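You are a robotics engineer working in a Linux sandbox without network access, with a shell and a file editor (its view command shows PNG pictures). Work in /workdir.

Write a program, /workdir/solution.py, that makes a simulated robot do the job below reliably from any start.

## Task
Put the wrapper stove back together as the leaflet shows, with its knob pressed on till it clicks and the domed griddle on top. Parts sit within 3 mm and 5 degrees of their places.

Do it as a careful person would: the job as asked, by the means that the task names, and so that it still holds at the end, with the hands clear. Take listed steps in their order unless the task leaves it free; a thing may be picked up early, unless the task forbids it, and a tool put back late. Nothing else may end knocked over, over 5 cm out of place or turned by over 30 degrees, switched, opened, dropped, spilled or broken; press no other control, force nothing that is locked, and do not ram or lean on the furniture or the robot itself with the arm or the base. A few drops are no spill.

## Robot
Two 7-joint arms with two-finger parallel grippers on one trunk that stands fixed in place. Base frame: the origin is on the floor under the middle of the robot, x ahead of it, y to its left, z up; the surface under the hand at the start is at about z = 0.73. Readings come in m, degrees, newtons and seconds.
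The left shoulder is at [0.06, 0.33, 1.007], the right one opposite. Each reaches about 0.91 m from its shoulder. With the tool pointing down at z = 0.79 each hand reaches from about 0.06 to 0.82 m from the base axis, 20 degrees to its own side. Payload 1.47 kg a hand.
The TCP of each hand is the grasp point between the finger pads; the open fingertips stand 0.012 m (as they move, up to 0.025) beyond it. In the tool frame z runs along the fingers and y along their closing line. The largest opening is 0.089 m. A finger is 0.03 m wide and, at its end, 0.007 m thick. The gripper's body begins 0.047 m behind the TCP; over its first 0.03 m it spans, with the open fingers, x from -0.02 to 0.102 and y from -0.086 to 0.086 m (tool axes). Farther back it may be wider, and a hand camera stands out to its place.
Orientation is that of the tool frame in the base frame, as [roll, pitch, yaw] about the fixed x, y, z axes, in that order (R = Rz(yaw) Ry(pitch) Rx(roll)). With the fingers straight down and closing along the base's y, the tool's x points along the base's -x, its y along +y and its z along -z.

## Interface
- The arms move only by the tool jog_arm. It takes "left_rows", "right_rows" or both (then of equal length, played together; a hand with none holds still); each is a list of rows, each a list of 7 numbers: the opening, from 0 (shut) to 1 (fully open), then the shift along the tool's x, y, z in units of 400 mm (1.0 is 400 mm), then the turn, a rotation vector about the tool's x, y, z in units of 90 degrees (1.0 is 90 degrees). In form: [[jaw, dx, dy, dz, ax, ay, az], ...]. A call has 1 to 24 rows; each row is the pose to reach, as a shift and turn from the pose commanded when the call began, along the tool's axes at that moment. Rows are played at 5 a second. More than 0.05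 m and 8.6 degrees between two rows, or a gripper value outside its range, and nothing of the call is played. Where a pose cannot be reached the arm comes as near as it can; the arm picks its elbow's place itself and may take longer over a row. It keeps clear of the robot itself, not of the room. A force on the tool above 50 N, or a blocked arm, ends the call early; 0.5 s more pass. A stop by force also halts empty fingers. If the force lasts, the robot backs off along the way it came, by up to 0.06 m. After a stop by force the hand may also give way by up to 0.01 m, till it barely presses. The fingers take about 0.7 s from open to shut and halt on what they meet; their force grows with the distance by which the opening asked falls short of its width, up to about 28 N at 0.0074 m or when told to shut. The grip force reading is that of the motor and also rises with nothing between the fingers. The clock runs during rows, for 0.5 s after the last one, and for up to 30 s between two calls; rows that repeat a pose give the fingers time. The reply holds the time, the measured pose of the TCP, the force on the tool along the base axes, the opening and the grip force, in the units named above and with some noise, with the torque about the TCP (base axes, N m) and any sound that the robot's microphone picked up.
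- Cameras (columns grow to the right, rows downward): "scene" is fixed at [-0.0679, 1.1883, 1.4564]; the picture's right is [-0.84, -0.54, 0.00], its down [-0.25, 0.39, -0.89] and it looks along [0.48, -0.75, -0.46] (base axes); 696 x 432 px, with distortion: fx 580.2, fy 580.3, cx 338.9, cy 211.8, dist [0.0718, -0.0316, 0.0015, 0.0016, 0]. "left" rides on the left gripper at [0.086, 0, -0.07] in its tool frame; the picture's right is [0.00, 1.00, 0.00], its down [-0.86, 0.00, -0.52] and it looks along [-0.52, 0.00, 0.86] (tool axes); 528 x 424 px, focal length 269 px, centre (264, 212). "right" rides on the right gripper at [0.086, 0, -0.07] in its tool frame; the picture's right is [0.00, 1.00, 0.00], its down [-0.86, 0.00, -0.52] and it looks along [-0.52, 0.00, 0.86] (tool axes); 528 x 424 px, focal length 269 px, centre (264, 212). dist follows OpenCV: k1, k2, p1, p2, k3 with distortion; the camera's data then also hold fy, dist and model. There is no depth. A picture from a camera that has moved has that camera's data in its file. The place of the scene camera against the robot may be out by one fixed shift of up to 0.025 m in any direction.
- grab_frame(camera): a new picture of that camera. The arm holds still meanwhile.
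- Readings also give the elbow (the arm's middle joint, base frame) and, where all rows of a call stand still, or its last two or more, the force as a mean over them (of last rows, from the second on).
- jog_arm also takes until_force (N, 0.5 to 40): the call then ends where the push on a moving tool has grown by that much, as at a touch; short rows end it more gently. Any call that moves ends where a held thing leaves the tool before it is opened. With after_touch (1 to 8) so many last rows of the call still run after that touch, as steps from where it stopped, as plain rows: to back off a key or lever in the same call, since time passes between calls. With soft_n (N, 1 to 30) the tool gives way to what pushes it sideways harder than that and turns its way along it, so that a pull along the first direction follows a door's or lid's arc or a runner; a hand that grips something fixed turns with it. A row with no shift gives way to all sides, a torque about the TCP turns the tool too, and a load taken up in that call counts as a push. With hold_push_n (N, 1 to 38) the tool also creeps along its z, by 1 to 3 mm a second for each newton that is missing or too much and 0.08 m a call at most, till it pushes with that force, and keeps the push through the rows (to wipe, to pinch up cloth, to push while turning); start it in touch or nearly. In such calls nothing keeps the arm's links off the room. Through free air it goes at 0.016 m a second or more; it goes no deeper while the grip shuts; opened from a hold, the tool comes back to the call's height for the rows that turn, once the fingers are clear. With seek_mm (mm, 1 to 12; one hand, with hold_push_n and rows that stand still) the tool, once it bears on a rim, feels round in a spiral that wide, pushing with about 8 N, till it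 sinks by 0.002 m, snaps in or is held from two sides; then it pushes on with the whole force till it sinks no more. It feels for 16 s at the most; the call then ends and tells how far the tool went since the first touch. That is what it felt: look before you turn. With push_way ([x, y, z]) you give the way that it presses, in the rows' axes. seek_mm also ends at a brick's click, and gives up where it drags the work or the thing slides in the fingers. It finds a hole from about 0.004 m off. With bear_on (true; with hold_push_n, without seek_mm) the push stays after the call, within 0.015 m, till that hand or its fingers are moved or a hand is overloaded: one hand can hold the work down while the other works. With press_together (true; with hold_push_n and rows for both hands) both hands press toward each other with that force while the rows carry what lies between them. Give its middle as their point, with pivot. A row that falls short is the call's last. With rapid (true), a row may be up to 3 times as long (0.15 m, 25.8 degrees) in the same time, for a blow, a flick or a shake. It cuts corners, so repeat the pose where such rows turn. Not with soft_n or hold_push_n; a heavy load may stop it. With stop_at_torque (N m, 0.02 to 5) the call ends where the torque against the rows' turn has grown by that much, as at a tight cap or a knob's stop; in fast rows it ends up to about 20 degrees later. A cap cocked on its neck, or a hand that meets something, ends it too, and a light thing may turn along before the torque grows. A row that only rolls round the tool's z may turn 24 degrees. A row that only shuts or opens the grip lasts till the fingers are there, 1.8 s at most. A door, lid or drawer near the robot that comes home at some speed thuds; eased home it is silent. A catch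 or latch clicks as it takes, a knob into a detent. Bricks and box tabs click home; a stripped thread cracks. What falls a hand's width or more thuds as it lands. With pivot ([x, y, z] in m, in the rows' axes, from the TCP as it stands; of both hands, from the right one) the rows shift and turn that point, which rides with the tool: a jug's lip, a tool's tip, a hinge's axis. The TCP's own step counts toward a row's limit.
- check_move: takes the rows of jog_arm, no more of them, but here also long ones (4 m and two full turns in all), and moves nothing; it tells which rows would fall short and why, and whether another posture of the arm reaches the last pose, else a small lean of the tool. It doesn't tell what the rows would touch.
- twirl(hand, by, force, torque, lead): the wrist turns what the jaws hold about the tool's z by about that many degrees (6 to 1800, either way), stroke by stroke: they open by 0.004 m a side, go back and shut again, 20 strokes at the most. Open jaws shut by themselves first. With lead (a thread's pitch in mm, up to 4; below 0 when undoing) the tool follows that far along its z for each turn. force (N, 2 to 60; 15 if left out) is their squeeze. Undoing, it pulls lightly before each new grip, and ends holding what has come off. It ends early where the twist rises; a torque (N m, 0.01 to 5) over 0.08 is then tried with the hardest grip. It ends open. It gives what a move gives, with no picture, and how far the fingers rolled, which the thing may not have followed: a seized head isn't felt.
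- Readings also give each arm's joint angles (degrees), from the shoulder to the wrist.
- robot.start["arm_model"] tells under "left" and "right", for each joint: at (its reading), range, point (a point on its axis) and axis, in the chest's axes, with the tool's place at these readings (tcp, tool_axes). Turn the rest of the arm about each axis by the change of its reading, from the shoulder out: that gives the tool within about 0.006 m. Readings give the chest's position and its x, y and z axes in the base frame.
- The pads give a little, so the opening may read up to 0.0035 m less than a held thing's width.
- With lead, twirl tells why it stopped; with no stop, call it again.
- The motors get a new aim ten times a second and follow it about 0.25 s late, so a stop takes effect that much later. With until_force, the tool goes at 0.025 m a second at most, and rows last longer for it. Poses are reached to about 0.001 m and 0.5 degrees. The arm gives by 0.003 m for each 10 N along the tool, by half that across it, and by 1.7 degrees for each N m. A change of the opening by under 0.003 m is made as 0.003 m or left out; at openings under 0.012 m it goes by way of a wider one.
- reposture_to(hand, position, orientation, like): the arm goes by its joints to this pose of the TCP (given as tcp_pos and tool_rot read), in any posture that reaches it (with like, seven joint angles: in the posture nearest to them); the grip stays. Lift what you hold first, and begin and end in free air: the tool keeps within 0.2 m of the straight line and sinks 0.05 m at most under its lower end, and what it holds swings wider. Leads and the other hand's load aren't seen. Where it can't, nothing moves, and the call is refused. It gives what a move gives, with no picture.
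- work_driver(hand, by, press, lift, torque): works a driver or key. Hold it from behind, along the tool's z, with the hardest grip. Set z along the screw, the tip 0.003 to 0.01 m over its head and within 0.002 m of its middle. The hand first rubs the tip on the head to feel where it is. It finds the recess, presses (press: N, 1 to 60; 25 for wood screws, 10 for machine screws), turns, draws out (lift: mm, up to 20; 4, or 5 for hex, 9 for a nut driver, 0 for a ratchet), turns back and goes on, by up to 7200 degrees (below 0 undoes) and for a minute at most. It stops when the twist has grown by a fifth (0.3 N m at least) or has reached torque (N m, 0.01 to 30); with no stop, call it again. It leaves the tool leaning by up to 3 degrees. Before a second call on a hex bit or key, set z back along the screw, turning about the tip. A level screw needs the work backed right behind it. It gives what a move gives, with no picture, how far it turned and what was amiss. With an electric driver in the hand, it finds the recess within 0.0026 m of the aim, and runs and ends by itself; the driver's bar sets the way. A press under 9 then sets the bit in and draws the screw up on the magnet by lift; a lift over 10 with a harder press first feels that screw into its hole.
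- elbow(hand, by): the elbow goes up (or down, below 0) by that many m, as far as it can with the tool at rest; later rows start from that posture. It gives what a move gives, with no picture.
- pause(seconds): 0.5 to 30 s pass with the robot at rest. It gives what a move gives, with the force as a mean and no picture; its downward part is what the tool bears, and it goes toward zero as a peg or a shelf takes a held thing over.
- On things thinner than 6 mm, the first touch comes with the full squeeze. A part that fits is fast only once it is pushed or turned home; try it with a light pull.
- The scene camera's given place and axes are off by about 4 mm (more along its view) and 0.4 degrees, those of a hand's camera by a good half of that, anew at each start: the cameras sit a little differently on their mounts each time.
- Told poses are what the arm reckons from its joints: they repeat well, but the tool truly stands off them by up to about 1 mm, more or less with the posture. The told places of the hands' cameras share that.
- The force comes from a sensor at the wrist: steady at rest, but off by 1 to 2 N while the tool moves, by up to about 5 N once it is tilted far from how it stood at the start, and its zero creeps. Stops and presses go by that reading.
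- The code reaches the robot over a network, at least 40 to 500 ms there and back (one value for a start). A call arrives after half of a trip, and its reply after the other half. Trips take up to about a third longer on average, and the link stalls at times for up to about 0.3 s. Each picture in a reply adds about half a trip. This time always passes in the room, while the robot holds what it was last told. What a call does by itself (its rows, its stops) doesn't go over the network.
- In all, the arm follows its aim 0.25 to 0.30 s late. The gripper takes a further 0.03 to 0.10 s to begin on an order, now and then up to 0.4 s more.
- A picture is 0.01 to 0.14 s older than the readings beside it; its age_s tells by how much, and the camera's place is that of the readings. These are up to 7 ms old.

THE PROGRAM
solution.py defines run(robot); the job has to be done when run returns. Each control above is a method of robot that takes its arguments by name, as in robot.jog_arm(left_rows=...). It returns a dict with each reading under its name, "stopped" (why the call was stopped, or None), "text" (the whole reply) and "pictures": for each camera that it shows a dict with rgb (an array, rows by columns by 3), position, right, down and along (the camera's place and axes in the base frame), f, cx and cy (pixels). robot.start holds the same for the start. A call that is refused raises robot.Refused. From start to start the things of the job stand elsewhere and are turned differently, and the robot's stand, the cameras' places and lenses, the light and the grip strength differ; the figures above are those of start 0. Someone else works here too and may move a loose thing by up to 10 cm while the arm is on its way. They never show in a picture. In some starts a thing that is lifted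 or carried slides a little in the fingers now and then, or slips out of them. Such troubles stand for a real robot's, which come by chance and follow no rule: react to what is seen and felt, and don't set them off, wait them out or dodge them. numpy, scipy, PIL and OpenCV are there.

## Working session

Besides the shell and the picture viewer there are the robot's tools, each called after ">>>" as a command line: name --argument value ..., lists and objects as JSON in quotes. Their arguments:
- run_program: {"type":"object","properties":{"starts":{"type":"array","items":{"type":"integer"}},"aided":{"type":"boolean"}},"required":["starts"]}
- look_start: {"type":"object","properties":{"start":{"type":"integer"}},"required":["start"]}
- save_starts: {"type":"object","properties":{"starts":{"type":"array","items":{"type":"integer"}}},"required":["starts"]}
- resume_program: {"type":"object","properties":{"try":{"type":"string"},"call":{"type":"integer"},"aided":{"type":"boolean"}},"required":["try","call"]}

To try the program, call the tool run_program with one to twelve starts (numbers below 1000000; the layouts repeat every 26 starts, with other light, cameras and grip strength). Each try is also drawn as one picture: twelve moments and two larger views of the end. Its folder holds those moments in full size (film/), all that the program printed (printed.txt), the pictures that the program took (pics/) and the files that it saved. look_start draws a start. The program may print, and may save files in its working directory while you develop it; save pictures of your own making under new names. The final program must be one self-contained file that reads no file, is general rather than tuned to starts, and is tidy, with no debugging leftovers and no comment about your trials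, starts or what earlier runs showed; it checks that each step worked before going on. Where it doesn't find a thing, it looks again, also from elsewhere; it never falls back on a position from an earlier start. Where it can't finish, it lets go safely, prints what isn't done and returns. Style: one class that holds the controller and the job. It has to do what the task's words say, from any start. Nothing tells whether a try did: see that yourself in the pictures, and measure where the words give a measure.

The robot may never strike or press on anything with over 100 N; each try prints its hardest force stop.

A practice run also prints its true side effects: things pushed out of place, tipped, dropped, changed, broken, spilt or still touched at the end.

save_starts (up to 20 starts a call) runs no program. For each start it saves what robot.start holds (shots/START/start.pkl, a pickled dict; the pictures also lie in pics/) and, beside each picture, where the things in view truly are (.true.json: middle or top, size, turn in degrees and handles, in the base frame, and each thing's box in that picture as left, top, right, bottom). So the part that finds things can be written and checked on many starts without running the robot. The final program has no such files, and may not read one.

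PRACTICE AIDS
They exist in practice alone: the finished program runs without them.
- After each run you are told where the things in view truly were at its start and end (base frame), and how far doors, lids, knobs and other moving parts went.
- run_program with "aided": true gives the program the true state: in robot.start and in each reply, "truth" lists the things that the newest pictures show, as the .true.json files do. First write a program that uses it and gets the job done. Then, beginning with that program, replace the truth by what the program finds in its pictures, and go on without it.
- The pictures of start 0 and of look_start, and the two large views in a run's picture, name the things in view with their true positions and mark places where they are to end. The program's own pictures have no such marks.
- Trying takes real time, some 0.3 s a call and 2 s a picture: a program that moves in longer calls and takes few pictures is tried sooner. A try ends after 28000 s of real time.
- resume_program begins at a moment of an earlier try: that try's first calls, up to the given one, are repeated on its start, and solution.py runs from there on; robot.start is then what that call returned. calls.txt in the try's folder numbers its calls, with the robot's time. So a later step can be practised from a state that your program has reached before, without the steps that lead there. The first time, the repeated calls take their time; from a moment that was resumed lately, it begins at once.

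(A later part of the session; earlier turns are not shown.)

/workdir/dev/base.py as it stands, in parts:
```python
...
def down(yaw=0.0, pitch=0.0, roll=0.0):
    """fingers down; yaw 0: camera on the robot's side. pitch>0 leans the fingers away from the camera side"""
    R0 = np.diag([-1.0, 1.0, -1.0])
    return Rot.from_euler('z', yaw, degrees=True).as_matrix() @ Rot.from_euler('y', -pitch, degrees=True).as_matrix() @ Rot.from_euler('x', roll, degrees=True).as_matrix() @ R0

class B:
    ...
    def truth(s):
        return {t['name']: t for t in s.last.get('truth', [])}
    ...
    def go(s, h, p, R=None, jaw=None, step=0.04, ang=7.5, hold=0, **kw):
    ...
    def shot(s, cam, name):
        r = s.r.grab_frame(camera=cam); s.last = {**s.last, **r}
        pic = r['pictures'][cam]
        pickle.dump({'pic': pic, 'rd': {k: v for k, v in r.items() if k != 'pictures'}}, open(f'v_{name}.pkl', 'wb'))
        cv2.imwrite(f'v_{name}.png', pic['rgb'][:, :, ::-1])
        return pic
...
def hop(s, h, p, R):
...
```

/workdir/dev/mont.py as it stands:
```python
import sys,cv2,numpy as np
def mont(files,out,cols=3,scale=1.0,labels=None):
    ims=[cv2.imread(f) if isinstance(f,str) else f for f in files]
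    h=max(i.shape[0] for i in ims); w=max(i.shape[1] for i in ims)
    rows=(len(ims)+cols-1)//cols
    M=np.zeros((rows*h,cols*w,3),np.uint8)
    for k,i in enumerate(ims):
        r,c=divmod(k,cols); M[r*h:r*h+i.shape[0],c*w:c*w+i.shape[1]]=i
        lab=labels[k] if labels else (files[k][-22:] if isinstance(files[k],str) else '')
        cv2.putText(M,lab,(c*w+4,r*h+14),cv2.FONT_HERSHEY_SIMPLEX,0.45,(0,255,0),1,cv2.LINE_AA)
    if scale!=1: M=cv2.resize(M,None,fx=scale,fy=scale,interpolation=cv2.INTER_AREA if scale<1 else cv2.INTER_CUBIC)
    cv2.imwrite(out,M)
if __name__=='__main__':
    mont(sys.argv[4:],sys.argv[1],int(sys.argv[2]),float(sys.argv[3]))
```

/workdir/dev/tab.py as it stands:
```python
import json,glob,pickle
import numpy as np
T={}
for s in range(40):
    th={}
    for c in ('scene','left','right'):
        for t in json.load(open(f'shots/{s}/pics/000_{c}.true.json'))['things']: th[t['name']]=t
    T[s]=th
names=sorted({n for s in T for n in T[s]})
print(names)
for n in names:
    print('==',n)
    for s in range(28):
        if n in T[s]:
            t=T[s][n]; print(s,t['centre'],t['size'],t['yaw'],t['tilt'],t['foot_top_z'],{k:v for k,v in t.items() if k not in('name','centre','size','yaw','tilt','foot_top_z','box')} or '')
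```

View /workdir/start0/pics/000_scene.png

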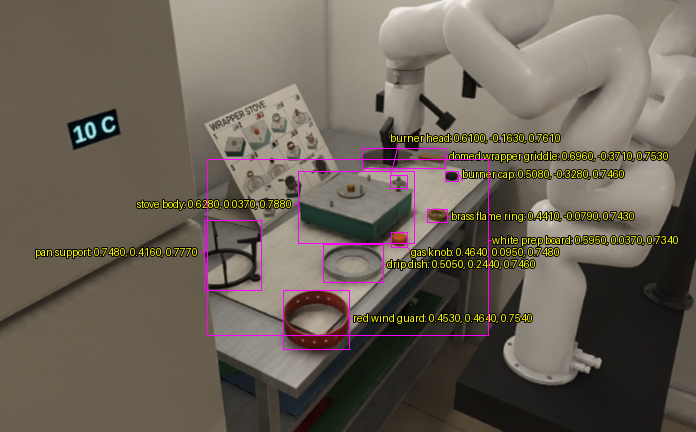

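```bash
cd /workdir; python3 dev/tab.py | grep -A26 -E "== (pan support|domed|burner head|stove body)" | cut -c1-150; ls runs/007_start6 runs/006_start17 | head -150
```

```text
== burner head
0 [0.61, -0.163, 0.761] [0.048, 0.063, 0.046] 111.0 0 [0.738, 0.784] 
1 [0.596, -0.325, 0.761] [0.048, 0.063, 0.046] -64.0 0 [0.738, 0.784] 
2 [0.37, -0.1, 0.761] [0.048, 0.063, 0.046] -67.0 0 [0.738, 0.784] 
3 [0.73, -0.169, 0.761] [0.048, 0.063, 0.046] 179.0 0 [0.738, 0.784] 
4 [0.703, -0.298, 0.761] [0.048, 0.063, 0.046] -90.0 0 [0.738, 0.784] 
5 [0.638, -0.4, 0.761] [0.048, 0.063, 0.046] -179.0 0 [0.738, 0.784] 
6 [0.634, -0.206, 0.761] [0.048, 0.063, 0.046] 142.0 0 [0.738, 0.784] 
7 [0.696, -0.303, 0.761] [0.048, 0.063, 0.046] 174.0 0 [0.738, 0.784] 
8 [0.73, -0.224, 0.761] [0.048, 0.063, 0.046] 6.0 0 [0.738, 0.784] 
9 [0.753, -0.298, 0.761] [0.048, 0.063, 0.046] -90.0 0 [0.738, 0.784] 
10 [0.715, -0.276, 0.761] [0.048, 0.063, 0.046] -142.0 0 [0.738, 0.784] 
11 [0.78, -0.188, 0.761] [0.048, 0.063, 0.046] -2.0 0 [0.738, 0.784] 
12 [0.703, -0.298, 0.761] [0.048, 0.063, 0.046] -90.0 0 [0.738, 0.784] 
13 [0.462, -0.511, 0.761] [0.048, 0.063, 0.046] 104.0 0 [0.738, 0.784] 
14 [0.518, -0.404, 0.761] [0.048, 0.063, 0.046] 91.0 0 [0.738, 0.784] 
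15 [0.753, -0.198, 0.761] [0.048, 0.063, 0.046] -90.0 0 [0.738, 0.784] 
16 [0.4, -0.219, 0.761] [0.048, 0.063, 0.046] -88.0 0 [0.738, 0.784] 
17 [0.399, -0.141, 0.761] [0.048, 0.063, 0.046] -169.0 0 [0.738, 0.784] 
18 [0.723, -0.233, 0.761] [0.048, 0.063, 0.046] -52.0 0 [0.738, 0.784] 
19 [0.543, -0.297, 0.761] [0.048, 0.063, 0.046] 34.0 0 [0.738, 0.784] 
20 [0.781, -0.246, 0.761] [0.048, 0.063, 0.046] -114.0 0 [0.738, 0.784] 
21 [0.597, -0.335, 0.761] [0.048, 0.063, 0.046] 49.0 0 [0.738, 0.784] 
22 [0.753, -0.298, 0.761] [0.048, 0.063, 0.046] -90.0 0 [0.738, 0.784] 
23 [0.718, -0.242, 0.761] [0.048, 0.063, 0.046] -150.0 0 [0.738, 0.784] 
24 [0.458, -0.271, 0.761] [0.048, 0.063, 0.046] 79.0 0 [0.738, 0.784] 
25 [0.703, -0.198, 0.761] [0.048, 0.063, 0.046] -90.0 0 [0.738, 0.784] 
--
== domed wrapper griddle
0 [0.696, -0.371, 0.753] [0.275, 0.17, 0.028] -173.0 4 [0.727, 0.778] 
1 [0.682, -0.554, 0.752] [0.275, 0.17, 0.028] -113.0 0 [0.738, 0.766] 
2 [0.609, -0.453, 0.752] [0.275, 0.17, 0.028] -9.0 0 [0.738, 0.766] 
3 [0.685, -0.346, 0.752] [0.275, 0.17, 0.028] 14.0 0 [0.738, 0.766] 
4 [0.619, -0.519, 0.752] [0.275, 0.17, 0.028] -164.0 0 [0.738, 0.766] 
5 [0.58, -0.582, 0.752] [0.275, 0.17, 0.028] -14.0 0 [0.738, 0.766] 
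6 [0.567, -0.358, 0.752] [0.275, 0.17, 0.028] 180.0 0 [0.738, 0.766] 
7 [0.688, -0.524, 0.752] [0.275, 0.17, 0.028] -41.0 0 [0.738, 0.766] 
8 [0.736, -0.461, 0.747] [0.275, 0.17, 0.028] -38.0 5 [0.718, 0.776] 
9 [0.681, -0.488, 0.752] [0.275, 0.17, 0.028] 82.0 0 [0.738, 0.766] 
10 [0.656, -0.515, 0.752] [0.275, 0.17, 0.028] 94.0 0 [0.738, 0.766] 
11 [0.744, -0.331, 0.752] [0.275, 0.17, 0.028] -1.0 0 [0.738, 0.766] 
12 [0.667, -0.549, 0.752] [0.275, 0.17, 0.028] -150.0 5 [0.729, 0.774] 
13 [0.746, -0.559, 0.751] [0.275, 0.17, 0.028] 41.0 4 [0.729, 0.774] 
14 [0.761, -0.533, 0.752] [0.275, 0.17, 0.028] -52.0 0 [0.738, 0.766] 
15 [0.611, -0.4, 0.752] [0.275, 0.17, 0.028] 128.0 0 [0.738, 0.766] 
16 [0.477, -0.51, 0.752] [0.275, 0.17, 0.028] -70.0 0 [0.738, 0.766] 
17 [0.577, -0.456, 0.752] [0.275, 0.17, 0.028] -69.0 0 [0.738, 0.766] 
18 [0.644, -0.498, 0.752] [0.275, 0.17, 0.028] -105.0 0 [0.738, 0.766] 
19 [0.667, -0.458, 0.752] [0.275, 0.17, 0.028] 180.0 0 [0.738, 0.766] 
20 [0.673, -0.404, 0.752] [0.275, 0.17, 0.028] -2.0 0 [0.738, 0.766] 
21 [0.608, -0.562, 0.752] [0.275, 0.17, 0.028] 62.0 0 [0.738, 0.766] 
22 [0.742, -0.549, 0.752] [0.275, 0.17, 0.028] -57.0 0 [0.738, 0.766] 
23 [0.694, -0.461, 0.754] [0.275, 0.17, 0.028] 91.0 4 [0.728, 0.78] 
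24 [0.603, -0.495, 0.752] [0.275, 0.17, 0.028] -158.0 0 [0.738, 0.766] 
25 [0.677, -0.421, 0.752] [0.275, 0.17, 0.028] -54.0 0 [0.738, 0.766] 
--
== pan support
0 [0.748, 0.416, 0.777] [0.206, 0.158, 0.078] -174.0 0 [0.738, 0.816] 
1 [0.782, 0.237, 0.777] [0.206, 0.158, 0.078] -169.0 0 [0.738, 0.816] 
2 [0.666, 0.278, 0.777] [0.206, 0.158, 0.078] -170.0 0 [0.738, 0.816] 
3 [0.675, 0.367, 0.777] [0.206, 0.158, 0.078] -90.0 0 [0.738, 0.816] 
4 [0.655, 0.322, 0.777] [0.206, 0.158, 0.078] -93.0 0 [0.738, 0.816] 
5 [0.669, 0.242, 0.776] [0.206, 0.158, 0.078] -83.0 6 [0.725, 0.828] 
6 [0.686, 0.392, 0.776] [0.206, 0.158, 0.078] -6.0 5 [0.726, 0.826] 
7 [0.738, 0.269, 0.777] [0.206, 0.158, 0.078] 39.0 0 [0.738, 0.816] 
8 [0.713, 0.339, 0.777] [0.206, 0.158, 0.078] -121.0 0 [0.738, 0.816] 
9 [0.799, 0.245, 0.777] [0.206, 0.158, 0.078] -117.0 0 [0.738, 0.816] 
10 [0.731, 0.265, 0.777] [0.206, 0.158, 0.078] 84.0 0 [0.738, 0.816] 
11 [0.781, 0.4, 0.775] [0.206, 0.158, 0.078] 173.0 5 [0.726, 0.825] 
12 [0.713, 0.263, 0.777] [0.206, 0.158, 0.078] -108.0 0 [0.738, 0.816] 
13 [0.664, 0.258, 0.777] [0.206, 0.158, 0.078] 30.0 0 [0.738, 0.816] 
14 [0.771, 0.272, 0.777] [0.206, 0.158, 0.078] 88.0 0 [0.738, 0.816] 
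15 [0.745, 0.401, 0.777] [0.206, 0.158, 0.078] 14.0 0 [0.738, 0.816] 
16 [0.684, 0.298, 0.776] [0.206, 0.158, 0.078] 26.0 4 [0.729, 0.823] 
17 [0.629, 0.243, 0.777] [0.206, 0.158, 0.078] -92.0 0 [0.738, 0.816] 
18 [0.772, 0.271, 0.777] [0.206, 0.158, 0.078] 92.0 6 [0.73, 0.823] 
19 [0.776, 0.284, 0.777] [0.206, 0.158, 0.078] -24.0 6 [0.726, 0.827] 
20 [0.8, 0.297, 0.777] [0.206, 0.158, 0.078] -65.0 0 [0.738, 0.816] 
21 [0.701, 0.202, 0.777] [0.206, 0.158, 0.078] 69.0 0 [0.738, 0.816] 
22 [0.809, 0.277, 0.776] [0.206, 0.158, 0.078] -12.0 4 [0.727, 0.824] 
23 [0.746, 0.325, 0.776] [0.206, 0.158, 0.078] 107.0 5 [0.729, 0.823] 
24 [0.751, 0.284, 0.777] [0.206, 0.158, 0.078] -9.0 0 [0.738, 0.816] 
25 [0.707, 0.379, 0.777] [0.206, 0.158, 0.078] 61.0 0 [0.738, 0.816] 
--
== stove body
0 [0.628, 0.037, 0.788] [0.22, 0.236, 0.1] -90.0 0 [0.738, 0.838] 
1 [0.678, -0.113, 0.788] [0.22, 0.236, 0.1] -90.0 0 [0.738, 0.838] 
2 [0.578, -0.063, 0.788] [0.22, 0.236, 0.1] -90.0 0 [0.738, 0.838] 
3 [0.628, 0.037, 0.788] [0.22, 0.236, 0.1] -90.0 0 [0.738, 0.838] 
4 [0.628, -0.113, 0.788] [0.22, 0.236, 0.1] -90.0 0 [0.738, 0.838] 
5 [0.578, -0.163, 0.788] [0.22, 0.236, 0.1] -90.0 0 [0.738, 0.838] 
6 [0.578, -0.013, 0.788] [0.22, 0.236, 0.1] -90.0 0 [0.738, 0.838] 
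7 [0.628, -0.113, 0.788] [0.22, 0.236, 0.1] -90.0 0 [0.738, 0.838] 
8 [0.628, -0.013, 0.788] [0.22, 0.236, 0.1] -90.0 0 [0.738, 0.838] 
9 [0.678, -0.113, 0.788] [0.22, 0.236, 0.1] -90.0 0 [0.738, 0.838] 
10 [0.628, -0.113, 0.788] [0.22, 0.236, 0.1] -90.0 0 [0.738, 0.838] 
11 [0.678, -0.013, 0.788] [0.22, 0.236, 0.1] -90.0 0 [0.738, 0.838] 
12 [0.628, -0.113, 0.788] [0.22, 0.236, 0.1] -90.0 0 [0.738, 0.838] 
13 [0.628, -0.163, 0.788] [0.22, 0.236, 0.1] -90.0 0 [0.738, 0.838] 
15 [0.678, -0.013, 0.788] [0.22, 0.236, 0.1] -90.0 0 [0.738, 0.838] 
16 [0.578, -0.113, 0.788] [0.22, 0.236, 0.1] -90.0 0 [0.738, 0.838] 
17 [0.578, -0.013, 0.788] [0.22, 0.236, 0.1] -90.0 0 [0.738, 0.838] 
18 [0.628, -0.063, 0.788] [0.22, 0.236, 0.1] -90.0 0 [0.738, 0.838] 
19 [0.678, -0.113, 0.788] [0.22, 0.236, 0.1] -90.0 0 [0.738, 0.838] 
20 [0.678, -0.063, 0.788] [0.22, 0.236, 0.1] -90.0 0 [0.738, 0.838] 
21 [0.578, -0.163, 0.788] [0.22, 0.236, 0.1] -90.0 0 [0.738, 0.838] 
22 [0.678, -0.113, 0.788] [0.22, 0.236, 0.1] -90.0 0 [0.738, 0.838] 
23 [0.628, -0.063, 0.788] [0.22, 0.236, 0.1] -90.0 0 [0.738, 0.838] 
24 [0.628, -0.063, 0.788] [0.22, 0.236, 0.1] -90.0 0 [0.738, 0.838] 
25 [0.628, -0.013, 0.788] [0.22, 0.236, 0.1] -90.0 0 [0.738, 0.838] 
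26 [0.628, 0.037, 0.788] [0.22, 0.236, 0.1] -90.0 0 [0.738, 0.838] 
runs/006_start17:
calls.txt
film
film.png
pics
printed.txt
solution.py
v_burner1.pkl
v_burner1.png
v_burner2.pkl
v_burner2.png
v_burner3.pkl
v_burner3.png
v_burner4.pkl
v_burner4.png
v_dish0.pkl
v_dish0.png
v_dish1.pkl
v_dish1.png
v_dish2.pkl
v_dish2.png
v_dish3.pkl
v_dish3.png
v_grid0.pkl
v_grid0.png
v_grid1.pkl
v_grid1.png
v_grid2.pkl
v_grid2.png
v_grid3.pkl
v_grid3.png
v_guard0.pkl
v_guard0.png
v_guard1.pkl
v_guard1.png
v_guard2.pkl
v_guard2.png
v_hand0.pkl
v_hand0.png
v_hand1.pkl
v_hand1.png
v_hand2.pkl
v_hand2.png
v_hand3.pkl
v_hand3.png
v_hand4.pkl
v_hand4.png
v_head0.pkl
v_head0.png
v_head1.pkl
v_head1.png
v_head2.pkl
v_head2.png
v_head3.pkl
v_head3.png
v_knob0.pkl
v_knob0.png
v_knob1.pkl
v_knob1.png
v_knob2.pkl
v_knob2.png
v_own0.pkl
v_own0.png
v_own1.pkl
v_own1.png
v_own2.pkl
v_own2.png
v_own3.pkl
v_own3.png
v_own4.pkl
v_own4.png
v_ring1.pkl
v_ring1.png
v_ring2.pkl
v_ring2.png
v_side0.pkl
v_side0.png
v_spindle0.pkl
v_spindle0.png
v_spindle1.pkl
v_spindle1.png
v_spindle2.pkl
v_spindle2.png
v_spindle3.pkl
v_spindle3.png
v_stoveL1.pkl
v_stoveL1.png
v_stoveL2.pkl
v_stoveL2.png
v_stoveL3.pkl
v_stoveL3.png
v_stoveR1.pkl
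v_stoveR1.png
v_stoveR2.pkl
v_stoveR2.png
v_stoveR3.pkl
v_stoveR3.png
v_sup1.pkl
v_sup1.png
v_sup2.pkl
v_sup2.png
v_sup3.pkl
v_sup3.png
v_sup4.pkl
v_sup4.png

runs/007_start6:
calls.txt
film
film.png
pics
printed.txt
solution.py
v_ cap_done.pkl
v_ cap_done.png
v_ cap_in.pkl
v_ cap_in.png
v_ cap_over.pkl
v_ cap_over.png
v_ cap_pre.pkl
v_ cap_pre.png
v_ cap_up.pkl
v_ cap_up.png
v_ddle_done.pkl
v_ddle_done.png
v_ddle_in.pkl
v_ddle_in.png
v_ddle_over.pkl
v_ddle_over.png
v_ddle_pre.pkl
v_ddle_pre.png
v_ddle_up.pkl
v_ddle_up.png
v_dish_done.pkl
v_dish_done.png
v_dish_in.pkl
v_dish_in.png
v_dish_over.pkl
v_dish_over.png
v_dish_pre.pkl
v_dish_pre.png
v_dish_up.pkl
v_dish_up.png
v_end.pkl
v_end.png
v_head_done.pkl
v_head_done.png
v_head_in.pkl
v_head_in.png
v_head_over.pkl
```

```bash
cd /workdir; cut -c1-330 runs/007_start6/printed.txt | grep -v "^ over" | head -120
```

```text
gas knob down ([0.3876, -0.0512, 0.7663], [-0.4, 0.1, 0.0], [0.0, -0.05, 0.01], 0.0561, 0.0, None, [])
 shut ([0.3876, -0.051, 0.7664], [-0.1, 0.3, 0.0], [-0.05, -0.02, 0.01], 0.0375, 28.2, None, [])
 up ([0.3879, -0.0511, 0.8981], [-0.4, -0.1, -0.4], [0.03, -0.06, 0.0], 0.0375, 27.6, None, [])
   truth gas knob ([0.388, -0.051, 0.88], -40.0, 0, [0.87, 0.89])
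   truth gas knob ([0.49, -0.091, 0.845], -40.0, 0, [0.835, 0.855])
STOP right stopped in row 16 (right hand): the force on the tool changed by as much as was asked; the commanded pose now lies on the row's line, as far along as the tool got [ 0.49   -0.0909  0.8446] [ 0.49   -0.091   0.8291]
 touch [ 0.49   -0.091   0.8331] ([0.49, -0.0909, 0.8446], [-0.5, 0.1, 0.0], [0.0, 0.01, 0.01], 0.0375, 28.0, "stopped in row 16 (right hand): the force on the tool changed by as much as was asked; the commanded pose now lies on the row's line, as far along as the tool got", ["stopped in row 16 (right hand): the force on the too
 press ([0.4906, -0.0907, 0.8335], [-8.4, -5.2, 18.5], [-0.03, -0.04, 0.09], 0.0375, 28.1, None, ['heard: snap'])
 rest ([0.4902, -0.0909, 0.8328], [-8.4, -5.2, 17.6], [-0.05, 0.15, 0.04], 0.0375, 27.8, None, [])
   truth gas knob ([0.49, -0.091, 0.816], -42.0, 0, [0.806, 0.826])
   truth gas knob ([0.49, -0.091, 0.816], -42.0, 0, [0.806, 0.826])
STOP right None [ 0.49   -0.0918  0.9399] [ 0.4906 -0.0907  0.95  ]
drip dish down ([0.3966, 0.2278, 0.7676], [0.0, 0.1, -0.3], [-0.02, 0.01, 0.0], 0.0208, 0.0, None, [])
 shut ([0.3968, 0.2276, 0.7677], [-0.2, 0.2, -0.1], [-0.01, 0.01, 0.0], 0.0043, 27.0, None, [])
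 up ([0.3964, 0.2273, 0.8998], [0.0, 0.1, -1.2], [0.01, 0.05, 0.01], 0.0043, 26.2, None, [])
   truth drip dish ([0.453, 0.195, 0.878], -90.0, 1, [0.868, 0.887])
   truth drip dish ([0.586, -0.012, 0.842], -90.0, 1, [0.833, 0.851])
STOP left stopped in row 23 (left hand): the force on the tool changed by as much as was asked; the commanded pose now lies on the row's line, as far along as the tool got [0.5303 0.0203 0.8336] [0.53   0.0205 0.8299]
 touch [0.53   0.0205 0.8339] ([0.5303, 0.0203, 0.8336], [0.5, 0.3, -0.2], [-0.05, 0.06, 0.03], 0.0043, 26.1, "stopped in row 23 (left hand): the force on the tool changed by as much as was asked; the commanded pose now lies on the row's line, as far along as the tool got", ["stopped in row 23 (left hand): the force on the tool 
 rest ([0.5303, 0.0202, 0.8336], [0.0, 0.3, 0.0], [-0.01, 0.0, 0.01], 0.0043, 26.4, None, [])
   truth drip dish ([0.587, -0.012, 0.812], -90.0, 0, [0.804, 0.82])
   truth drip dish ([0.587, -0.012, 0.812], -90.0, 0, [0.804, 0.82])
burner head down ([0.6296, -0.2118, 0.767], [-0.3, 0.2, -0.1], [-0.04, -0.04, -0.01], 0.066, 0.1, None, [])
 shut ([0.6294, -0.2112, 0.7676], [1.2, 2.0, 2.1], [0.02, -0.07, 0.02], 0.0155, 27.6, None, [])
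 up ([0.6294, -0.2124, 0.8987], [-0.3, 0.0, -1.5], [0.02, -0.08, -0.01], 0.0155, 27.8, None, [])
   truth burner head ([0.611, -0.237, 0.892], 142.0, 0, [0.869, 0.915])
   truth burner head ([0.619, -0.013, 0.862], -90.0, 0, [0.839, 0.885])
STOP right stopped in row 13 (right hand): the force on the tool changed by as much as was asked; the commanded pose now lies on the row's line, as far along as the tool got [ 0.5889 -0.0131  0.8552] [ 0.588  -0.013   0.8349]
 touch [ 0.588  -0.013   0.8389] ([0.5889, -0.0131, 0.8552], [0.8, 0.0, -0.5], [0.02, -0.03, 0.0], 0.0155, 28.2, "stopped in row 13 (right hand): the force on the tool changed by as much as was asked; the commanded pose now lies on the row's line, as far along as the tool got", ["stopped in row 13 (right hand): the force on the 
 rest ([0.5878, -0.0127, 0.8556], [-0.1, -0.4, -0.5], [0.07, 0.01, 0.0], 0.0155, 27.6, None, [])
   truth burner head ([0.621, -0.013, 0.844], -90.0, 13, [0.814, 0.873])
   truth burner head ([0.623, -0.013, 0.84], -90.0, 19, [0.808, 0.872])
brass flame ring down ([0.3793, -0.1919, 0.7625], [0.0, -0.2, -0.3], [0.03, 0.01, -0.01], 0.0698, 0.1, None, [])
 shut ([0.3794, -0.1919, 0.7626], [0.0, -0.2, -0.3], [0.01, -0.01, -0.01], 0.0515, 27.4, None, [])
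 up ([0.38, -0.192, 0.894], [0.0, -0.3, -1.4], [0.05, -0.01, 0.0], 0.0515, 27.3, None, [])
   truth brass flame ring ([0.38, -0.192, 0.875], -62.0, 0, [0.869, 0.881])
   truth brass flame ring ([0.588, -0.013, 0.869], -62.0, 0, [0.864, 0.875])
STOP right stopped in row 23 (right hand): the force on the tool changed by as much as was asked; the commanded pose now lies on the row's line, as far along as the tool got [ 0.5883 -0.0127  0.859 ] [ 0.588  -0.013   0.8543]
 touch [ 0.588  -0.013   0.8583] ([0.5883, -0.0127, 0.859], [-0.4, -0.2, -1.4], [0.04, -0.08, 0.0], 0.0512, 26.0, "stopped in row 23 (right hand): the force on the tool changed by as much as was asked; the commanded pose now lies on the row's line, as far along as the tool got", ["stopped in row 23 (right hand): the force on the
 rest ([0.5881, -0.0129, 0.8599], [-0.3, 0.2, -1.5], [-0.02, -0.05, 0.0], 0.0512, 26.4, None, [])
   truth brass flame ring ([0.589, -0.013, 0.841], -62.0, 35, [0.816, 0.866])
   truth brass flame ring ([0.587, -0.013, 0.833], -65.0, 44, [0.804, 0.862])
burner cap down ([0.5572, -0.1853, 0.7652], [0.3, -0.1, 0.7], [0.07, 0.01, -0.01], 0.0555, 0.2, None, [])
 shut ([0.5566, -0.1851, 0.7651], [-0.3, 0.2, -0.5], [-0.02, -0.04, 0.0], 0.0375, 27.4, None, [])
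 up ([0.5566, -0.1848, 0.8971], [0.0, 0.0, -1.3], [0.01, 0.0, 0.0], 0.0375, 27.6, None, [])
   truth burner cap ([0.557, -0.185, 0.878], 102.0, 0, [0.87, 0.887])
   truth burner cap ([0.588, -0.013, 0.883], 102.0, 0, [0.875, 0.891])
STOP right stopped in row 21 (right hand): the force on the tool changed by as much as was asked; the commanded pose now lies on the row's line, as far along as the tool got [ 0.5883 -0.0129  0.8764] [ 0.588  -0.013   0.8681]
 touch [ 0.588  -0.013   0.8721] ([0.5883, -0.0129, 0.8764], [-0.3, 0.2, -0.9], [-0.05, -0.04, 0.01], 0.0375, 27.0, "stopped in row 21 (right hand): the force on the tool changed by as much as was asked; the commanded pose now lies on the row's line, as far along as the tool got", ["stopped in row 21 (right hand): the force on t
 rest ([0.5885, -0.0128, 0.8767], [-0.2, 0.2, -1.0], [-0.03, -0.02, 0.01], 0.0375, 27.2, None, [])
   truth burner cap ([0.589, -0.013, 0.858], 103.0, 4, [0.848, 0.868])
   truth burner cap ([0.578, -0.012, 0.842], 102.0, 37, [0.822, 0.862])
red wind guard down ([0.3844, 0.4361, 0.7813], [0.3, 0.1, -0.2], [-0.01, 0.05, 0.02], 0.0208, 0.1, None, [])
 shut ([0.3845, 0.436, 0.7814], [0.6, -0.2, 0.0], [-0.03, 0.03, -0.01], 0.0047, 26.4, None, [])
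 up ([0.3848, 0.4361, 0.9129], [0.2, -0.1, -0.9], [0.04, 0.08, 0.01], 0.0047, 26.6, None, [])
   truth red wind guard ([0.438, 0.406, 0.887], 171.0, 0, [0.869, 0.906])
   truth red wind guard ([0.588, -0.012, 0.856], 171.0, 1, [0.837, 0.875])
STOP left stopped in row 22 (left hand): the force on the tool changed by as much as was asked; the commanded pose now lies on the row's line, as far along as the tool got [0.5354 0.0183 0.856 ] [0.5339 0.0182 0.8464]
 touch [0.5339 0.0182 0.8504] ([0.5354, 0.0183, 0.856], [2.2, -0.8, 2.2], [-0.12, -0.37, -0.01], 0.0065, 27.7, "stopped in row 22 (left hand): the force on the tool changed by as much as was asked; the commanded pose now lies on the row's line, as far along as the tool got", ["stopped in row 22 (left hand): the force on the tool
 rest ([0.5357, 0.0187, 0.8563], [2.7, 0.2, 3.3], [-0.1, -0.45, 0.11], 0.0065, 27.4, None, [])
   truth red wind guard ([0.59, -0.012, 0.841], 171.0, 10, [0.812, 0.87])
   truth red wind guard ([0.592, -0.013, 0.838], 171.0, 11, [0.806, 0.869])
pan support down ([0.6376, 0.3531, 0.8101], [0.1, 0.0, -0.3], [0.02, 0.02, 0.02], 0.0236, 0.0, None, [])
 shut ([0.6377, 0.353, 0.8103], [0.6, 0.0, 0.0], [-0.05, 0.07, 0.03], 0.0059, 27.8, None, [])
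 up ([0.6373, 0.3528, 0.9422], [0.2, 0.0, -4.1], [-0.1, 0.17, 0.01], 0.0059, 27.4, None, [])
   truth pan support ([0.677, 0.385, 0.879], -10.0, 28, [0.784, 0.974])
STOP left stopped in row 6 (left hand): the force on the tool passed its limit at 52 N (the readings are from after the stop); the commanded pose is now the measured one [0.5442 0.0213 0.9454] [0.5442 0.0308 0.9066]
   truth pan support ([0.528, -0.001, 0.892], -112.0, 73, [0.779, 1.005])
STOP left stopped in row 4 (left hand): the force on the tool changed by as much as was asked; the commanded pose now lies on the row's line, as far along as the tool got [0.543  0.0187 0.947 ] [0.5442 0.026  0.9098]
 touch [0.5442 0.0308 0.8766] ([0.543, 0.0187, 0.947], [-3.6, -0.3, 1.1], [-0.31, 0.46, -0.18], 0.018, 25.0, "stopped in row 4 (left hand): the force on the tool changed by as much as was asked; the commanded pose now lies on the row's line, as far along as the tool got", ['stops so far: 1, the hardest at 52 N', "stopped in row 
 rest ([0.543, 0.0183, 0.9473], [-4.8, -1.3, 1.6], [-0.38, 0.55, -0.22], 0.018, 25.6, None, ['stops so far: 1, the hardest at 52 N'])
   truth pan support ([0.527, -0.003, 0.893], -111.0, 73, [0.778, 1.008])
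   truth pan support ([0.42, 0.049, 0.815], -111.0, 34, [0.728, 0.901])
domed wrapper griddle down ([0.4922, -0.3581, 0.7686], [-0.2, -0.3, 0.0], [0.04, -0.04, 0.02], 0.0391, 0.1, None, ['stops so far: 1, the hardest at 52 N'])
 shut ([0.4919, -0.358, 0.7688], [-1.5, -0.6, 0.8], [0.2, -0.14, 0.01], 0.022, 27.8, None, ['stops so far: 1, the hardest at 52 N'])
 up ([0.4921, -0.3582, 0.9262], [-0.8, -0.3, -3.0], [0.04, 0.23, 0.01], 0.022, 27.8, None, ['stops so far: 1, the hardest at 52 N'])
   truth domed wrapper griddle ([0.544, -0.359, 0.856], 180.0, 53, [0.737, 0.974])
STOP right None [0.5943 0.1049 0.9205] [0.588  0.114  0.9259]
   truth domed wrapper griddle ([0.595, 0.023, 0.893], 93.0, 22, [0.827, 0.959])
STOP right stopped in row 22 (right hand): the force on the tool changed by as much as was asked; the commanded pose now lies on the row's line, as far along as the tool got [0.5894 0.1145 0.9076] [0.588  0.114  0.8969]
 touch [0.588  0.114  0.9009] ([0.5894, 0.1145, 0.9076], [0.3, -1.6, -2.5], [0.25, -0.09, 0.08], 0.0217, 27.4, "stopped in row 22 (right hand): the force on the tool changed by as much as was asked; the commanded pose now lies on the row's line, as far along as the tool got", ['stops so far: 1, the hardest at 52 N', "stopped in 
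 rest ([0.5891, 0.1145, 0.9076], [0.7, -1.3, -3.0], [0.22, -0.09, 0.09], 0.0217, 28.4, None, ['stops so far: 1, the hardest at 52 N'])
   truth domed wrapper griddle ([0.593, 0.022, 0.874], 92.0, 19, [0.813, 0.936])
   truth domed wrapper griddle ([0.592, -0.007, 0.865], 89.0, 22, [0.796, 0.935])
```

```bash
cd /workdir; python3 dev/mont.py pics/m.png 3 1.0 runs/006_start17/v_grid0.png runs/006_start17/v_grid1.png runs/006_start17/v_grid2.png runs/006_start17/v_grid3.png runs/007_start6/v_ddle_pre.png runs/007_start6/v_ddle_up.png runs/007_start6/v_ddle_over.png runs/006_start17/v_sup2.png runs/007_start6/v_port_up.png
```

```text
(no output)
```

View /workdir/pics/m.png

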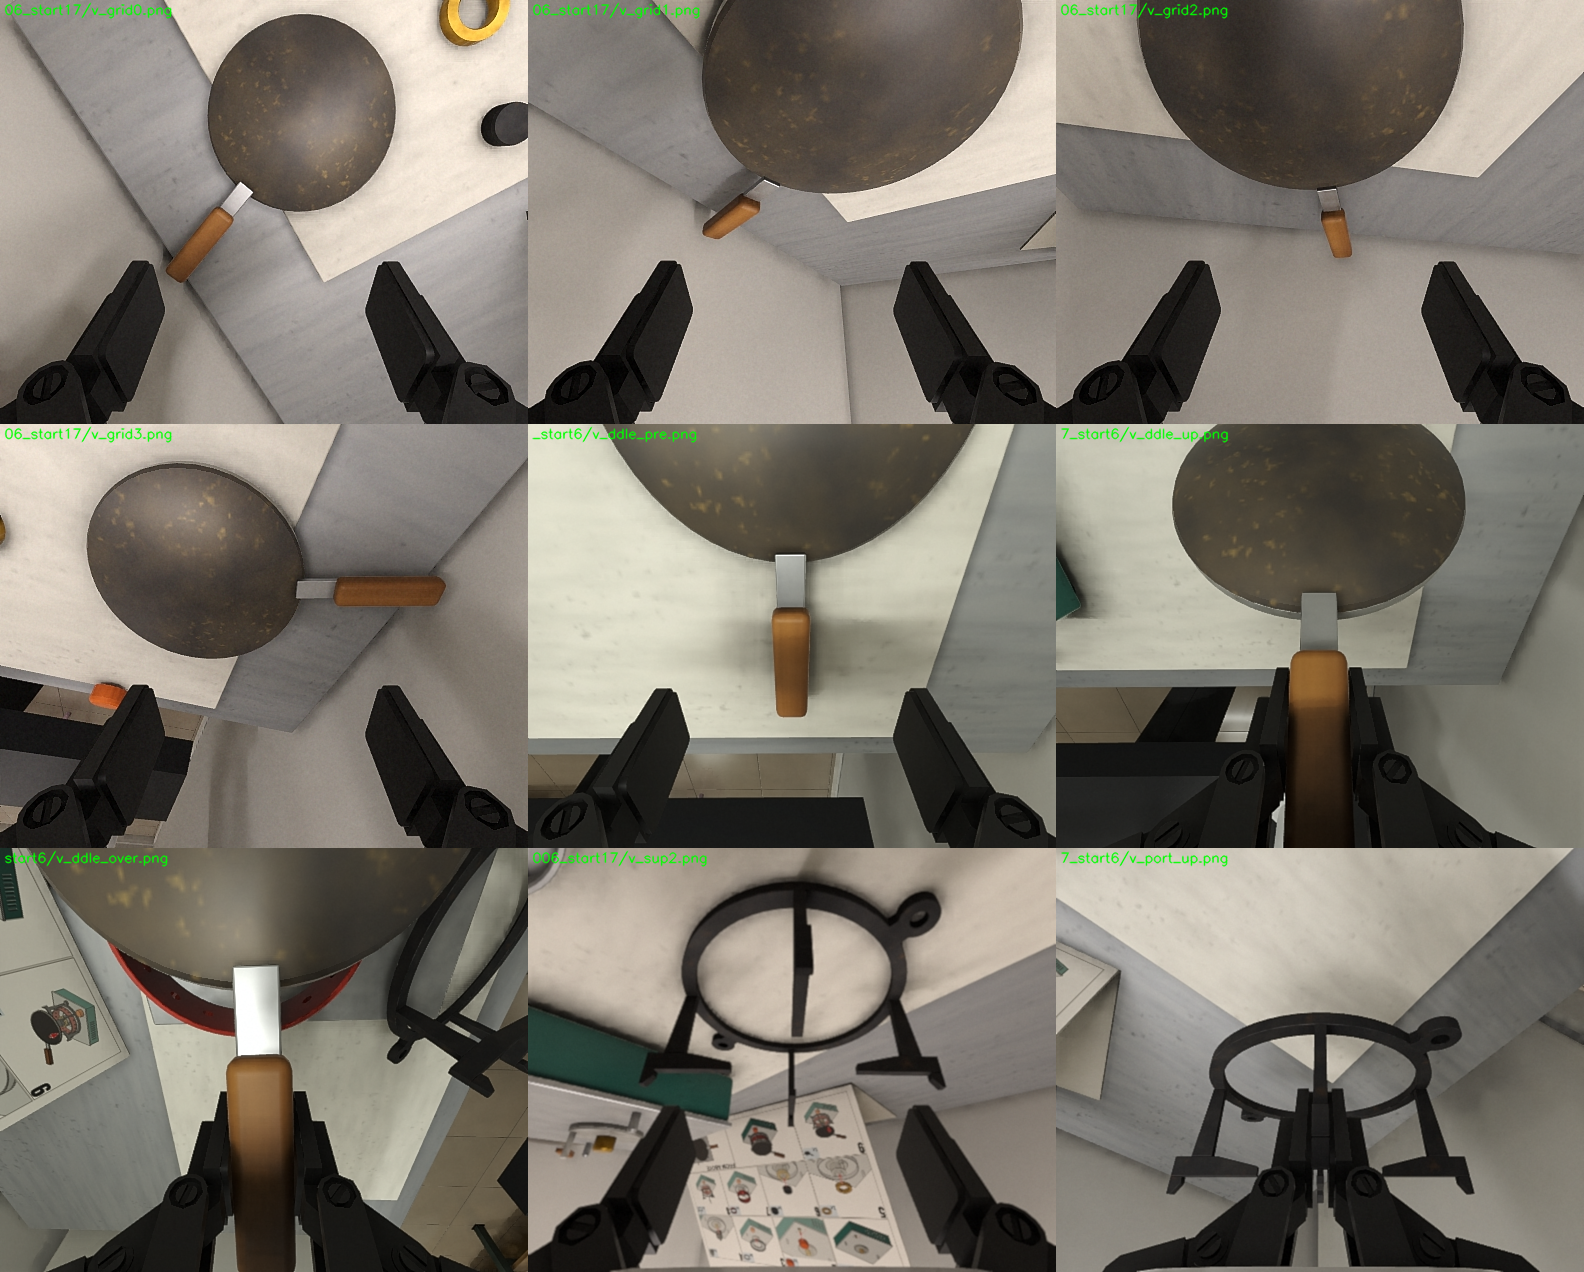

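```bash
cd /workdir; cat > dev/x5.py <<'EOF'
def tip(w): return 0.012 + np.sqrt(0.055**2 - (0.035465 - (0.089 - w) / 2)**2) - 0.042039
def rad(a): a = np.radians(a); return np.array([np.cos(a), np.sin(a), 0])
def run(robot):
    b = B(robot); T0 = b.truth(); cnt=[0]
    def short(h):
        t = b.last['text'].split('\n')
        return (b.last[h + '_tcp_pos'], b.last[h + '_contact_force'], b.last[h + '_moment'], b.last[h + '_grip_width'], b.last[h + '_grip_force'], (b.last['stopped'] or '')[:60], [l for l in t if l.startswith('heard')])
    def tr(h, n, tag):
        b.shot(h, f'{cnt[0]}_{tag}'); t = b.truth().get(n); print('   truth', n, t and (t['centre'], t['yaw'], t['tilt'], t['foot_top_z'])); return t
    def test(h, name, off, r, ang, z, yawoff, w, w0, pitch=0, lift=0.07, shake=True):
        cnt[0]+=1; print('=== test', cnt[0], name, r, ang, z, yawoff, w, pitch)
        t = T0[name]
        for k in range(2):
            a = t['yaw']; c = np.array([*t['centre'][:2], 0.738]) - off * rad(a)
            yaw = (a + ang + yawoff + 180) % 360 - 180
            R = down(yaw, pitch); p = c + r * rad(a + ang) + [0, 0, z] - R[:, 2] * tip(w)
            if k == 0:
                b.hop(h, p + [0, 0, 0.14], R); b.go(h, p + [0, 0, 0.08], R, jaw=w0/0.089, hold=2); t = tr(h, name, 'pre')
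        b.go(h, p + [0, 0, 0.08], R, hold=1)
        b.go(h, p, step=0.01, hold=2, until_force=8); print(' down', short(h))
        b.go(h, p, jaw=0, hold=4); print(' shut', short(h))
        b.go(h, p + [0, 0, lift], step=0.005, hold=5); print(' up', short(h)); tr(h, name, 'up')
        if shake:
            for s in (1, -1, 0):
                b.go(h, p + [0.0, 0.04 * s, lift + 0.04 * abs(s)], step=0.04, hold=3)
            print(' shaken', short(h)); tr(h, name, 'shaken')
        b.last = robot.pause(seconds=10); print(' waited', short(h)); tr(h, name, 'waited')
        b.go(h, p + [0, 0, 0.001], step=0.005, hold=3); print(' back', short(h))
        b.go(h, b.cmd[h][0], jaw=w0/0.089, hold=4)
        b.go(h, p + [0, 0, 0.12], step=0.02, hold=2); T0[name] = tr(h, name, 'done')
    b.hop('left', [0.33, 0.42, 1.0], down(60))
    G='domed wrapper griddle'; S='pan support'
    test('right', G, 0.0525, 0.150, 0, 0.0175, 90, 0.080, 0.089)
    test('right', G, 0.0525, 0.125, 0, 0.004, 0, 0.022, 0.04, pitch=-30, lift=0.05)
    b.hop('right', [0.33, -0.36, 1.0], down(-60))
    test('left', S, 0, 0.0678, 225, 0.055, -90, 0.0535, 0.070)
    test('left', S, 0, 0.0745, 180+22, 0.001, -90, 0.009, 0.024, lift=0.04)
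    test('left', S, 0, 0.045, 225, 0.05, 180, 0.006, 0.024)
EOF
cat dev/base.py dev/x5.py > solution.py
```

```text
(no output)
```

>>> run_program --starts '[6]' --aided true

```text
start 6: the program ran to its end; ended at 202 s after 92 calls; force stops 0; side effects: none; picture: runs/008_start6/film.png
truly, at the start (base frame, m): drip dish middle [0.455, 0.194, 0.746], turned -90.0 degrees; burner head middle [0.634, -0.206, 0.761], turned 142.0 degrees; brass flame ring middle [0.38, -0.192, 0.743], turned -62.0 degrees; burner cap middle [0.557, -0.185, 0.746], turned 102.0 degrees; red wind guard middle [0.439, 0.405, 0.756], turned 171.0 degrees; pan support middle [0.686, 0.392, 0.776], turned -6.0 degrees; domed wrapper griddle middle [0.567, -0.358, 0.752], turned 180.0 degrees; gas knob middle [0.388, -0.051, 0.748], turned -40.0 degrees; stove body middle [0.578, -0.013, 0.788], turned -90.0 degrees; white prep board middle [0.545, -0.013, 0.734], turned -90.0 degrees
truly, at the end (base frame, m): drip dish middle [0.455, 0.194, 0.746], turned -90.0 degrees; burner head middle [0.635, -0.206, 0.761], turned 142.0 degrees; brass flame ring middle [0.38, -0.192, 0.743], turned -62.0 degrees; burner cap middle [0.557, -0.185, 0.746], turned 102.0 degrees; red wind guard middle [0.439, 0.405, 0.756], turned 171.0 degrees; pan support middle [0.685, 0.394, 0.776], turned -5.0 degrees; domed wrapper griddle middle [0.568, -0.358, 0.752], turned 179.0 degrees; gas knob middle [0.388, -0.051, 0.748], turned -40.0 degrees; stove body middle [0.578, -0.013, 0.788], turned -90.0 degrees; white prep board middle [0.545, -0.013, 0.734], turned -90.0 degrees
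truth pan support ([0.684, 0.391, 0.846], -6.0, 3, [0.801, 0.891])
 shaken ([0.6331, 0.3493, 0.8847], [0.3, 0.1, -4.0], [-0.18, 0.25, 0.01], 0.0542, 27.6, '', [])
   truth pan support ([0.684, 0.391, 0.846], -6.0, 3, [0.801, 0.891])
 waited ([0.6331, 0.3492, 0.8848], [0.2, 0.2, -4.0], [-0.18, 0.23, 0.02], 0.0542, 27.9, '', [])
   truth pan support ([0.684, 0.391, 0.846], -6.0, 3, [0.801, 0.891])
 back ([0.633, 0.3492, 0.8154], [0.2, 0.1, -4.0], [-0.17, 0.23, 0.01], 0.0542, 27.9, '', [])
   truth pan support ([0.685, 0.391, 0.776], -6.0, 5, [0.726, 0.826])
=== test 4 pan support 0.0745 202 0.001 -90 0.009 0
   truth pan support ([0.685, 0.391, 0.776], -6.0, 5, [0.726, 0.826])
 down ([0.6131, 0.3702, 0.7647], [0.2, -0.5, 1.2], [-0.02, 0.03, 0.0], 0.0239, 0.0, '', [])
 shut ([0.6132, 0.3697, 0.763], [-0.1, -0.8, -0.1], [-0.02, 0.18, -0.01], 0.0109, 28.0, '', [])
 up ([0.6138, 0.3708, 0.8041], [0.2, 0.2, -3.1], [-0.09, 0.11, 0.0], 0.0124, 28.0, '', [])
   truth pan support ([0.691, 0.394, 0.796], -7.0, 18, [0.72, 0.873])
 shaken ([0.6132, 0.3697, 0.804], [-0.4, -0.5, -1.8], [-0.15, -0.08, -0.11], 0.0127, 28.1, '', [])
   truth pan support ([0.69, 0.393, 0.795], -7.0, 19, [0.718, 0.873])
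 waited ([0.613, 0.3701, 0.8037], [0.2, -0.3, -2.3], [-0.09, -0.02, -0.06], 0.0127, 28.2, '', [])
   truth pan support ([0.69, 0.394, 0.795], -7.0, 18, [0.718, 0.873])
 back ([0.6134, 0.3707, 0.7649], [-0.5, 0.5, 0.0], [-0.21, -0.16, -0.01], 0.0112, 27.8, '', [])
   truth pan support ([0.686, 0.394, 0.776], -5.0, 5, [0.726, 0.825])
=== test 5 pan support 0.045 225 0.05 180 0.006 0
   truth pan support ([0.686, 0.394, 0.776], -5.0, 5, [0.726, 0.825])
 down ([0.6515, 0.3654, 0.8124], [0.0, 0.1, -0.1], [-0.01, 0.01, 0.01], 0.0236, 0.0, '', [])
 shut ([0.6516, 0.3654, 0.8123], [1.4, 0.1, -0.1], [-0.04, -0.01, 0.03], 0.0056, 27.6, '', [])
 up ([0.6514, 0.365, 0.8826], [0.4, 0.1, -4.1], [-0.11, 0.2, 0.01], 0.0056, 27.2, '', [])
   truth pan support ([0.685, 0.394, 0.846], -5.0, 5, [0.796, 0.896])
 shaken ([0.6512, 0.3648, 0.8825], [0.0, 0.0, -3.7], [-0.12, 0.13, 0.01], 0.0056, 27.6, '', [])
   truth pan support ([0.685, 0.394, 0.845], -5.0, 5, [0.795, 0.895])
 waited ([0.6512, 0.3648, 0.8825], [0.2, 0.2, -4.0], [-0.13, 0.16, 0.01], 0.0056, 27.3, '', [])
   truth pan support ([0.685, 0.394, 0.845], -5.0, 5, [0.795, 0.896])
 back ([0.6512, 0.3652, 0.8131], [0.2, 0.1, -3.8], [-0.12, 0.17, 0.02], 0.0056, 27.3, '', [])
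   truth pan support ([0.685, 0.394, 0.776], -5.0, 5, [0.726, 0.825])
```

```bash
cd /workdir; cut -c1-200 runs/008_start6/printed.txt | head -48; python3 dev/mont.py pics/m.png 3 1.0 runs/008_start6/v_{1_pre,1_up,2_up,3_pre,3_up,5_up}.png
```

```text
=== test 1 domed wrapper griddle 0.15 0 0.0175 90 0.08 0
   truth domed wrapper griddle ([0.567, -0.358, 0.752], 180.0, 0, [0.738, 0.766])
 down ([0.4693, -0.3579, 0.7709], [-0.1, -0.1, 0.1], [0.01, -0.01, 0.01], 0.0887, 0.0, '', [])
 shut ([0.47, -0.3579, 0.7718], [1.9, -1.3, 1.9], [0.09, 0.02, -0.14], 0.0822, 27.7, '', [])
 up ([0.4691, -0.3582, 0.8406], [-0.1, 0.0, -4.0], [0.0, 0.47, -0.01], 0.0822, 28.3, '', [])
   truth domed wrapper griddle ([0.565, -0.358, 0.82], 180.0, 0, [0.805, 0.835])
 shaken ([0.4689, -0.3578, 0.8406], [-0.1, 0.0, -3.7], [0.01, 0.48, 0.0], 0.0822, 27.9, '', [])
   truth domed wrapper griddle ([0.565, -0.358, 0.82], 180.0, 0, [0.805, 0.835])
 waited ([0.469, -0.3578, 0.8406], [-0.4, 0.0, -4.0], [0.0, 0.43, -0.01], 0.0822, 28.0, '', [])
   truth domed wrapper griddle ([0.565, -0.358, 0.82], 180.0, 0, [0.805, 0.835])
 back ([0.469, -0.3581, 0.7717], [-0.1, 0.0, -2.8], [-0.01, 0.21, 0.04], 0.0822, 28.2, '', [])
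   truth domed wrapper griddle ([0.566, -0.358, 0.752], 180.0, 0, [0.738, 0.766])
=== test 2 domed wrapper griddle 0.125 0 0.004 0 0.022 -30
   truth domed wrapper griddle ([0.566, -0.358, 0.752], 180.0, 0, [0.738, 0.766])
STOP right stopped in row 10 (right hand): the force on the tool changed by as much as was asked; the commanded pose now lies on the row's line, as far along as the tool got [ 0.4804 -0.3582  0.7664] 
 down ([0.4804, -0.3582, 0.7664], [-0.3, -0.3, 0.6], [0.02, -0.02, 0.02], 0.0397, 0.0, 'stopped in row 10 (right hand): the force on the tool change', [])
 shut ([0.4802, -0.3583, 0.7671], [-5.4, -0.8, 11.0], [0.1, -0.03, 0.05], 0.022, 28.0, '', [])
 up ([0.4811, -0.3575, 0.8132], [-0.4, 0.1, -2.5], [-0.01, 0.13, -0.01], 0.022, 27.5, '', [])
   truth domed wrapper griddle ([0.565, -0.358, 0.783], 180.0, 13, [0.738, 0.828])
 shaken ([0.4829, -0.3577, 0.8162], [-1.3, -1.3, -1.5], [-0.12, -0.1, -0.32], 0.022, 27.8, '', [])
   truth domed wrapper griddle ([0.566, -0.36, 0.785], 179.0, 14, [0.736, 0.833])
 waited ([0.483, -0.3574, 0.8161], [-0.9, -0.6, -1.6], [-0.12, -0.13, -0.23], 0.022, 27.8, '', [])
   truth domed wrapper griddle ([0.567, -0.359, 0.784], 179.0, 14, [0.737, 0.832])
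 back ([0.4826, -0.3569, 0.7674], [-1.8, -0.5, 2.0], [-0.06, -0.15, -0.03], 0.022, 27.9, '', [])
   truth domed wrapper griddle ([0.568, -0.358, 0.752], 179.0, 0, [0.738, 0.766])
=== test 3 pan support 0.0678 225 0.055 -90 0.0535 0
   truth pan support ([0.686, 0.392, 0.776], -6.0, 5, [0.726, 0.826])
 down ([0.6333, 0.3492, 0.8149], [0.1, 0.1, 0.1], [-0.01, 0.03, 0.01], 0.0701, 0.1, '', [])
 shut ([0.6335, 0.3494, 0.8152], [0.6, 0.1, 0.1], [0.0, 0.07, 0.01], 0.0542, 28.3, '', [])
 up ([0.633, 0.3495, 0.8849], [0.0, 0.2, -4.1], [-0.18, 0.22, 0.01], 0.0542, 27.6, '', [])
   truth pan support ([0.684, 0.391, 0.846], -6.0, 3, [0.801, 0.891])
 shaken ([0.6331, 0.3493, 0.8847], [0.3, 0.1, -4.0], [-0.18, 0.25, 0.01], 0.0542, 27.6, '', [])
   truth pan support ([0.684, 0.391, 0.846], -6.0, 3, [0.801, 0.891])
 waited ([0.6331, 0.3492, 0.8848], [0.2, 0.2, -4.0], [-0.18, 0.23, 0.02], 0.0542, 27.9, '', [])
   truth pan support ([0.684, 0.391, 0.846], -6.0, 3, [0.801, 0.891])
 back ([0.633, 0.3492, 0.8154], [0.2, 0.1, -4.0], [-0.17, 0.23, 0.01], 0.0542, 27.9, '', [])
   truth pan support ([0.685, 0.391, 0.776], -6.0, 5, [0.726, 0.826])
=== test 4 pan support 0.0745 202 0.001 -90 0.009 0
   truth pan support ([0.685, 0.391, 0.776], -6.0, 5, [0.726, 0.826])
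 down ([0.6131, 0.3702, 0.7647], [0.2, -0.5, 1.2], [-0.02, 0.03, 0.0], 0.0239, 0.0, '', [])
 shut ([0.6132, 0.3697, 0.763], [-0.1, -0.8, -0.1], [-0.02, 0.18, -0.01], 0.0109, 28.0, '', [])
 up ([0.6138, 0.3708, 0.8041], [0.2, 0.2, -3.1], [-0.09, 0.11, 0.0], 0.0124, 28.0, '', [])
   truth pan support ([0.691, 0.394, 0.796], -7.0, 18, [0.72, 0.873])
 shaken ([0.6132, 0.3697, 0.804], [-0.4, -0.5, -1.8], [-0.15, -0.08, -0.11], 0.0127, 28.1, '', [])
   truth pan support ([0.69, 0.393, 0.795], -7.0, 19, [0.718, 0.873])
 waited ([0.613, 0.3701, 0.8037], [0.2, -0.3, -2.3], [-0.09, -0.02, -0.06], 0.0127, 28.2, '', [])
   truth pan support ([0.69, 0.394, 0.795], -7.0, 18, [0.718, 0.873])
 back ([0.6134, 0.3707, 0.7649], [-0.5, 0.5, 0.0], [-0.21, -0.16, -0.01], 0.0112, 27.8, '', [])
```

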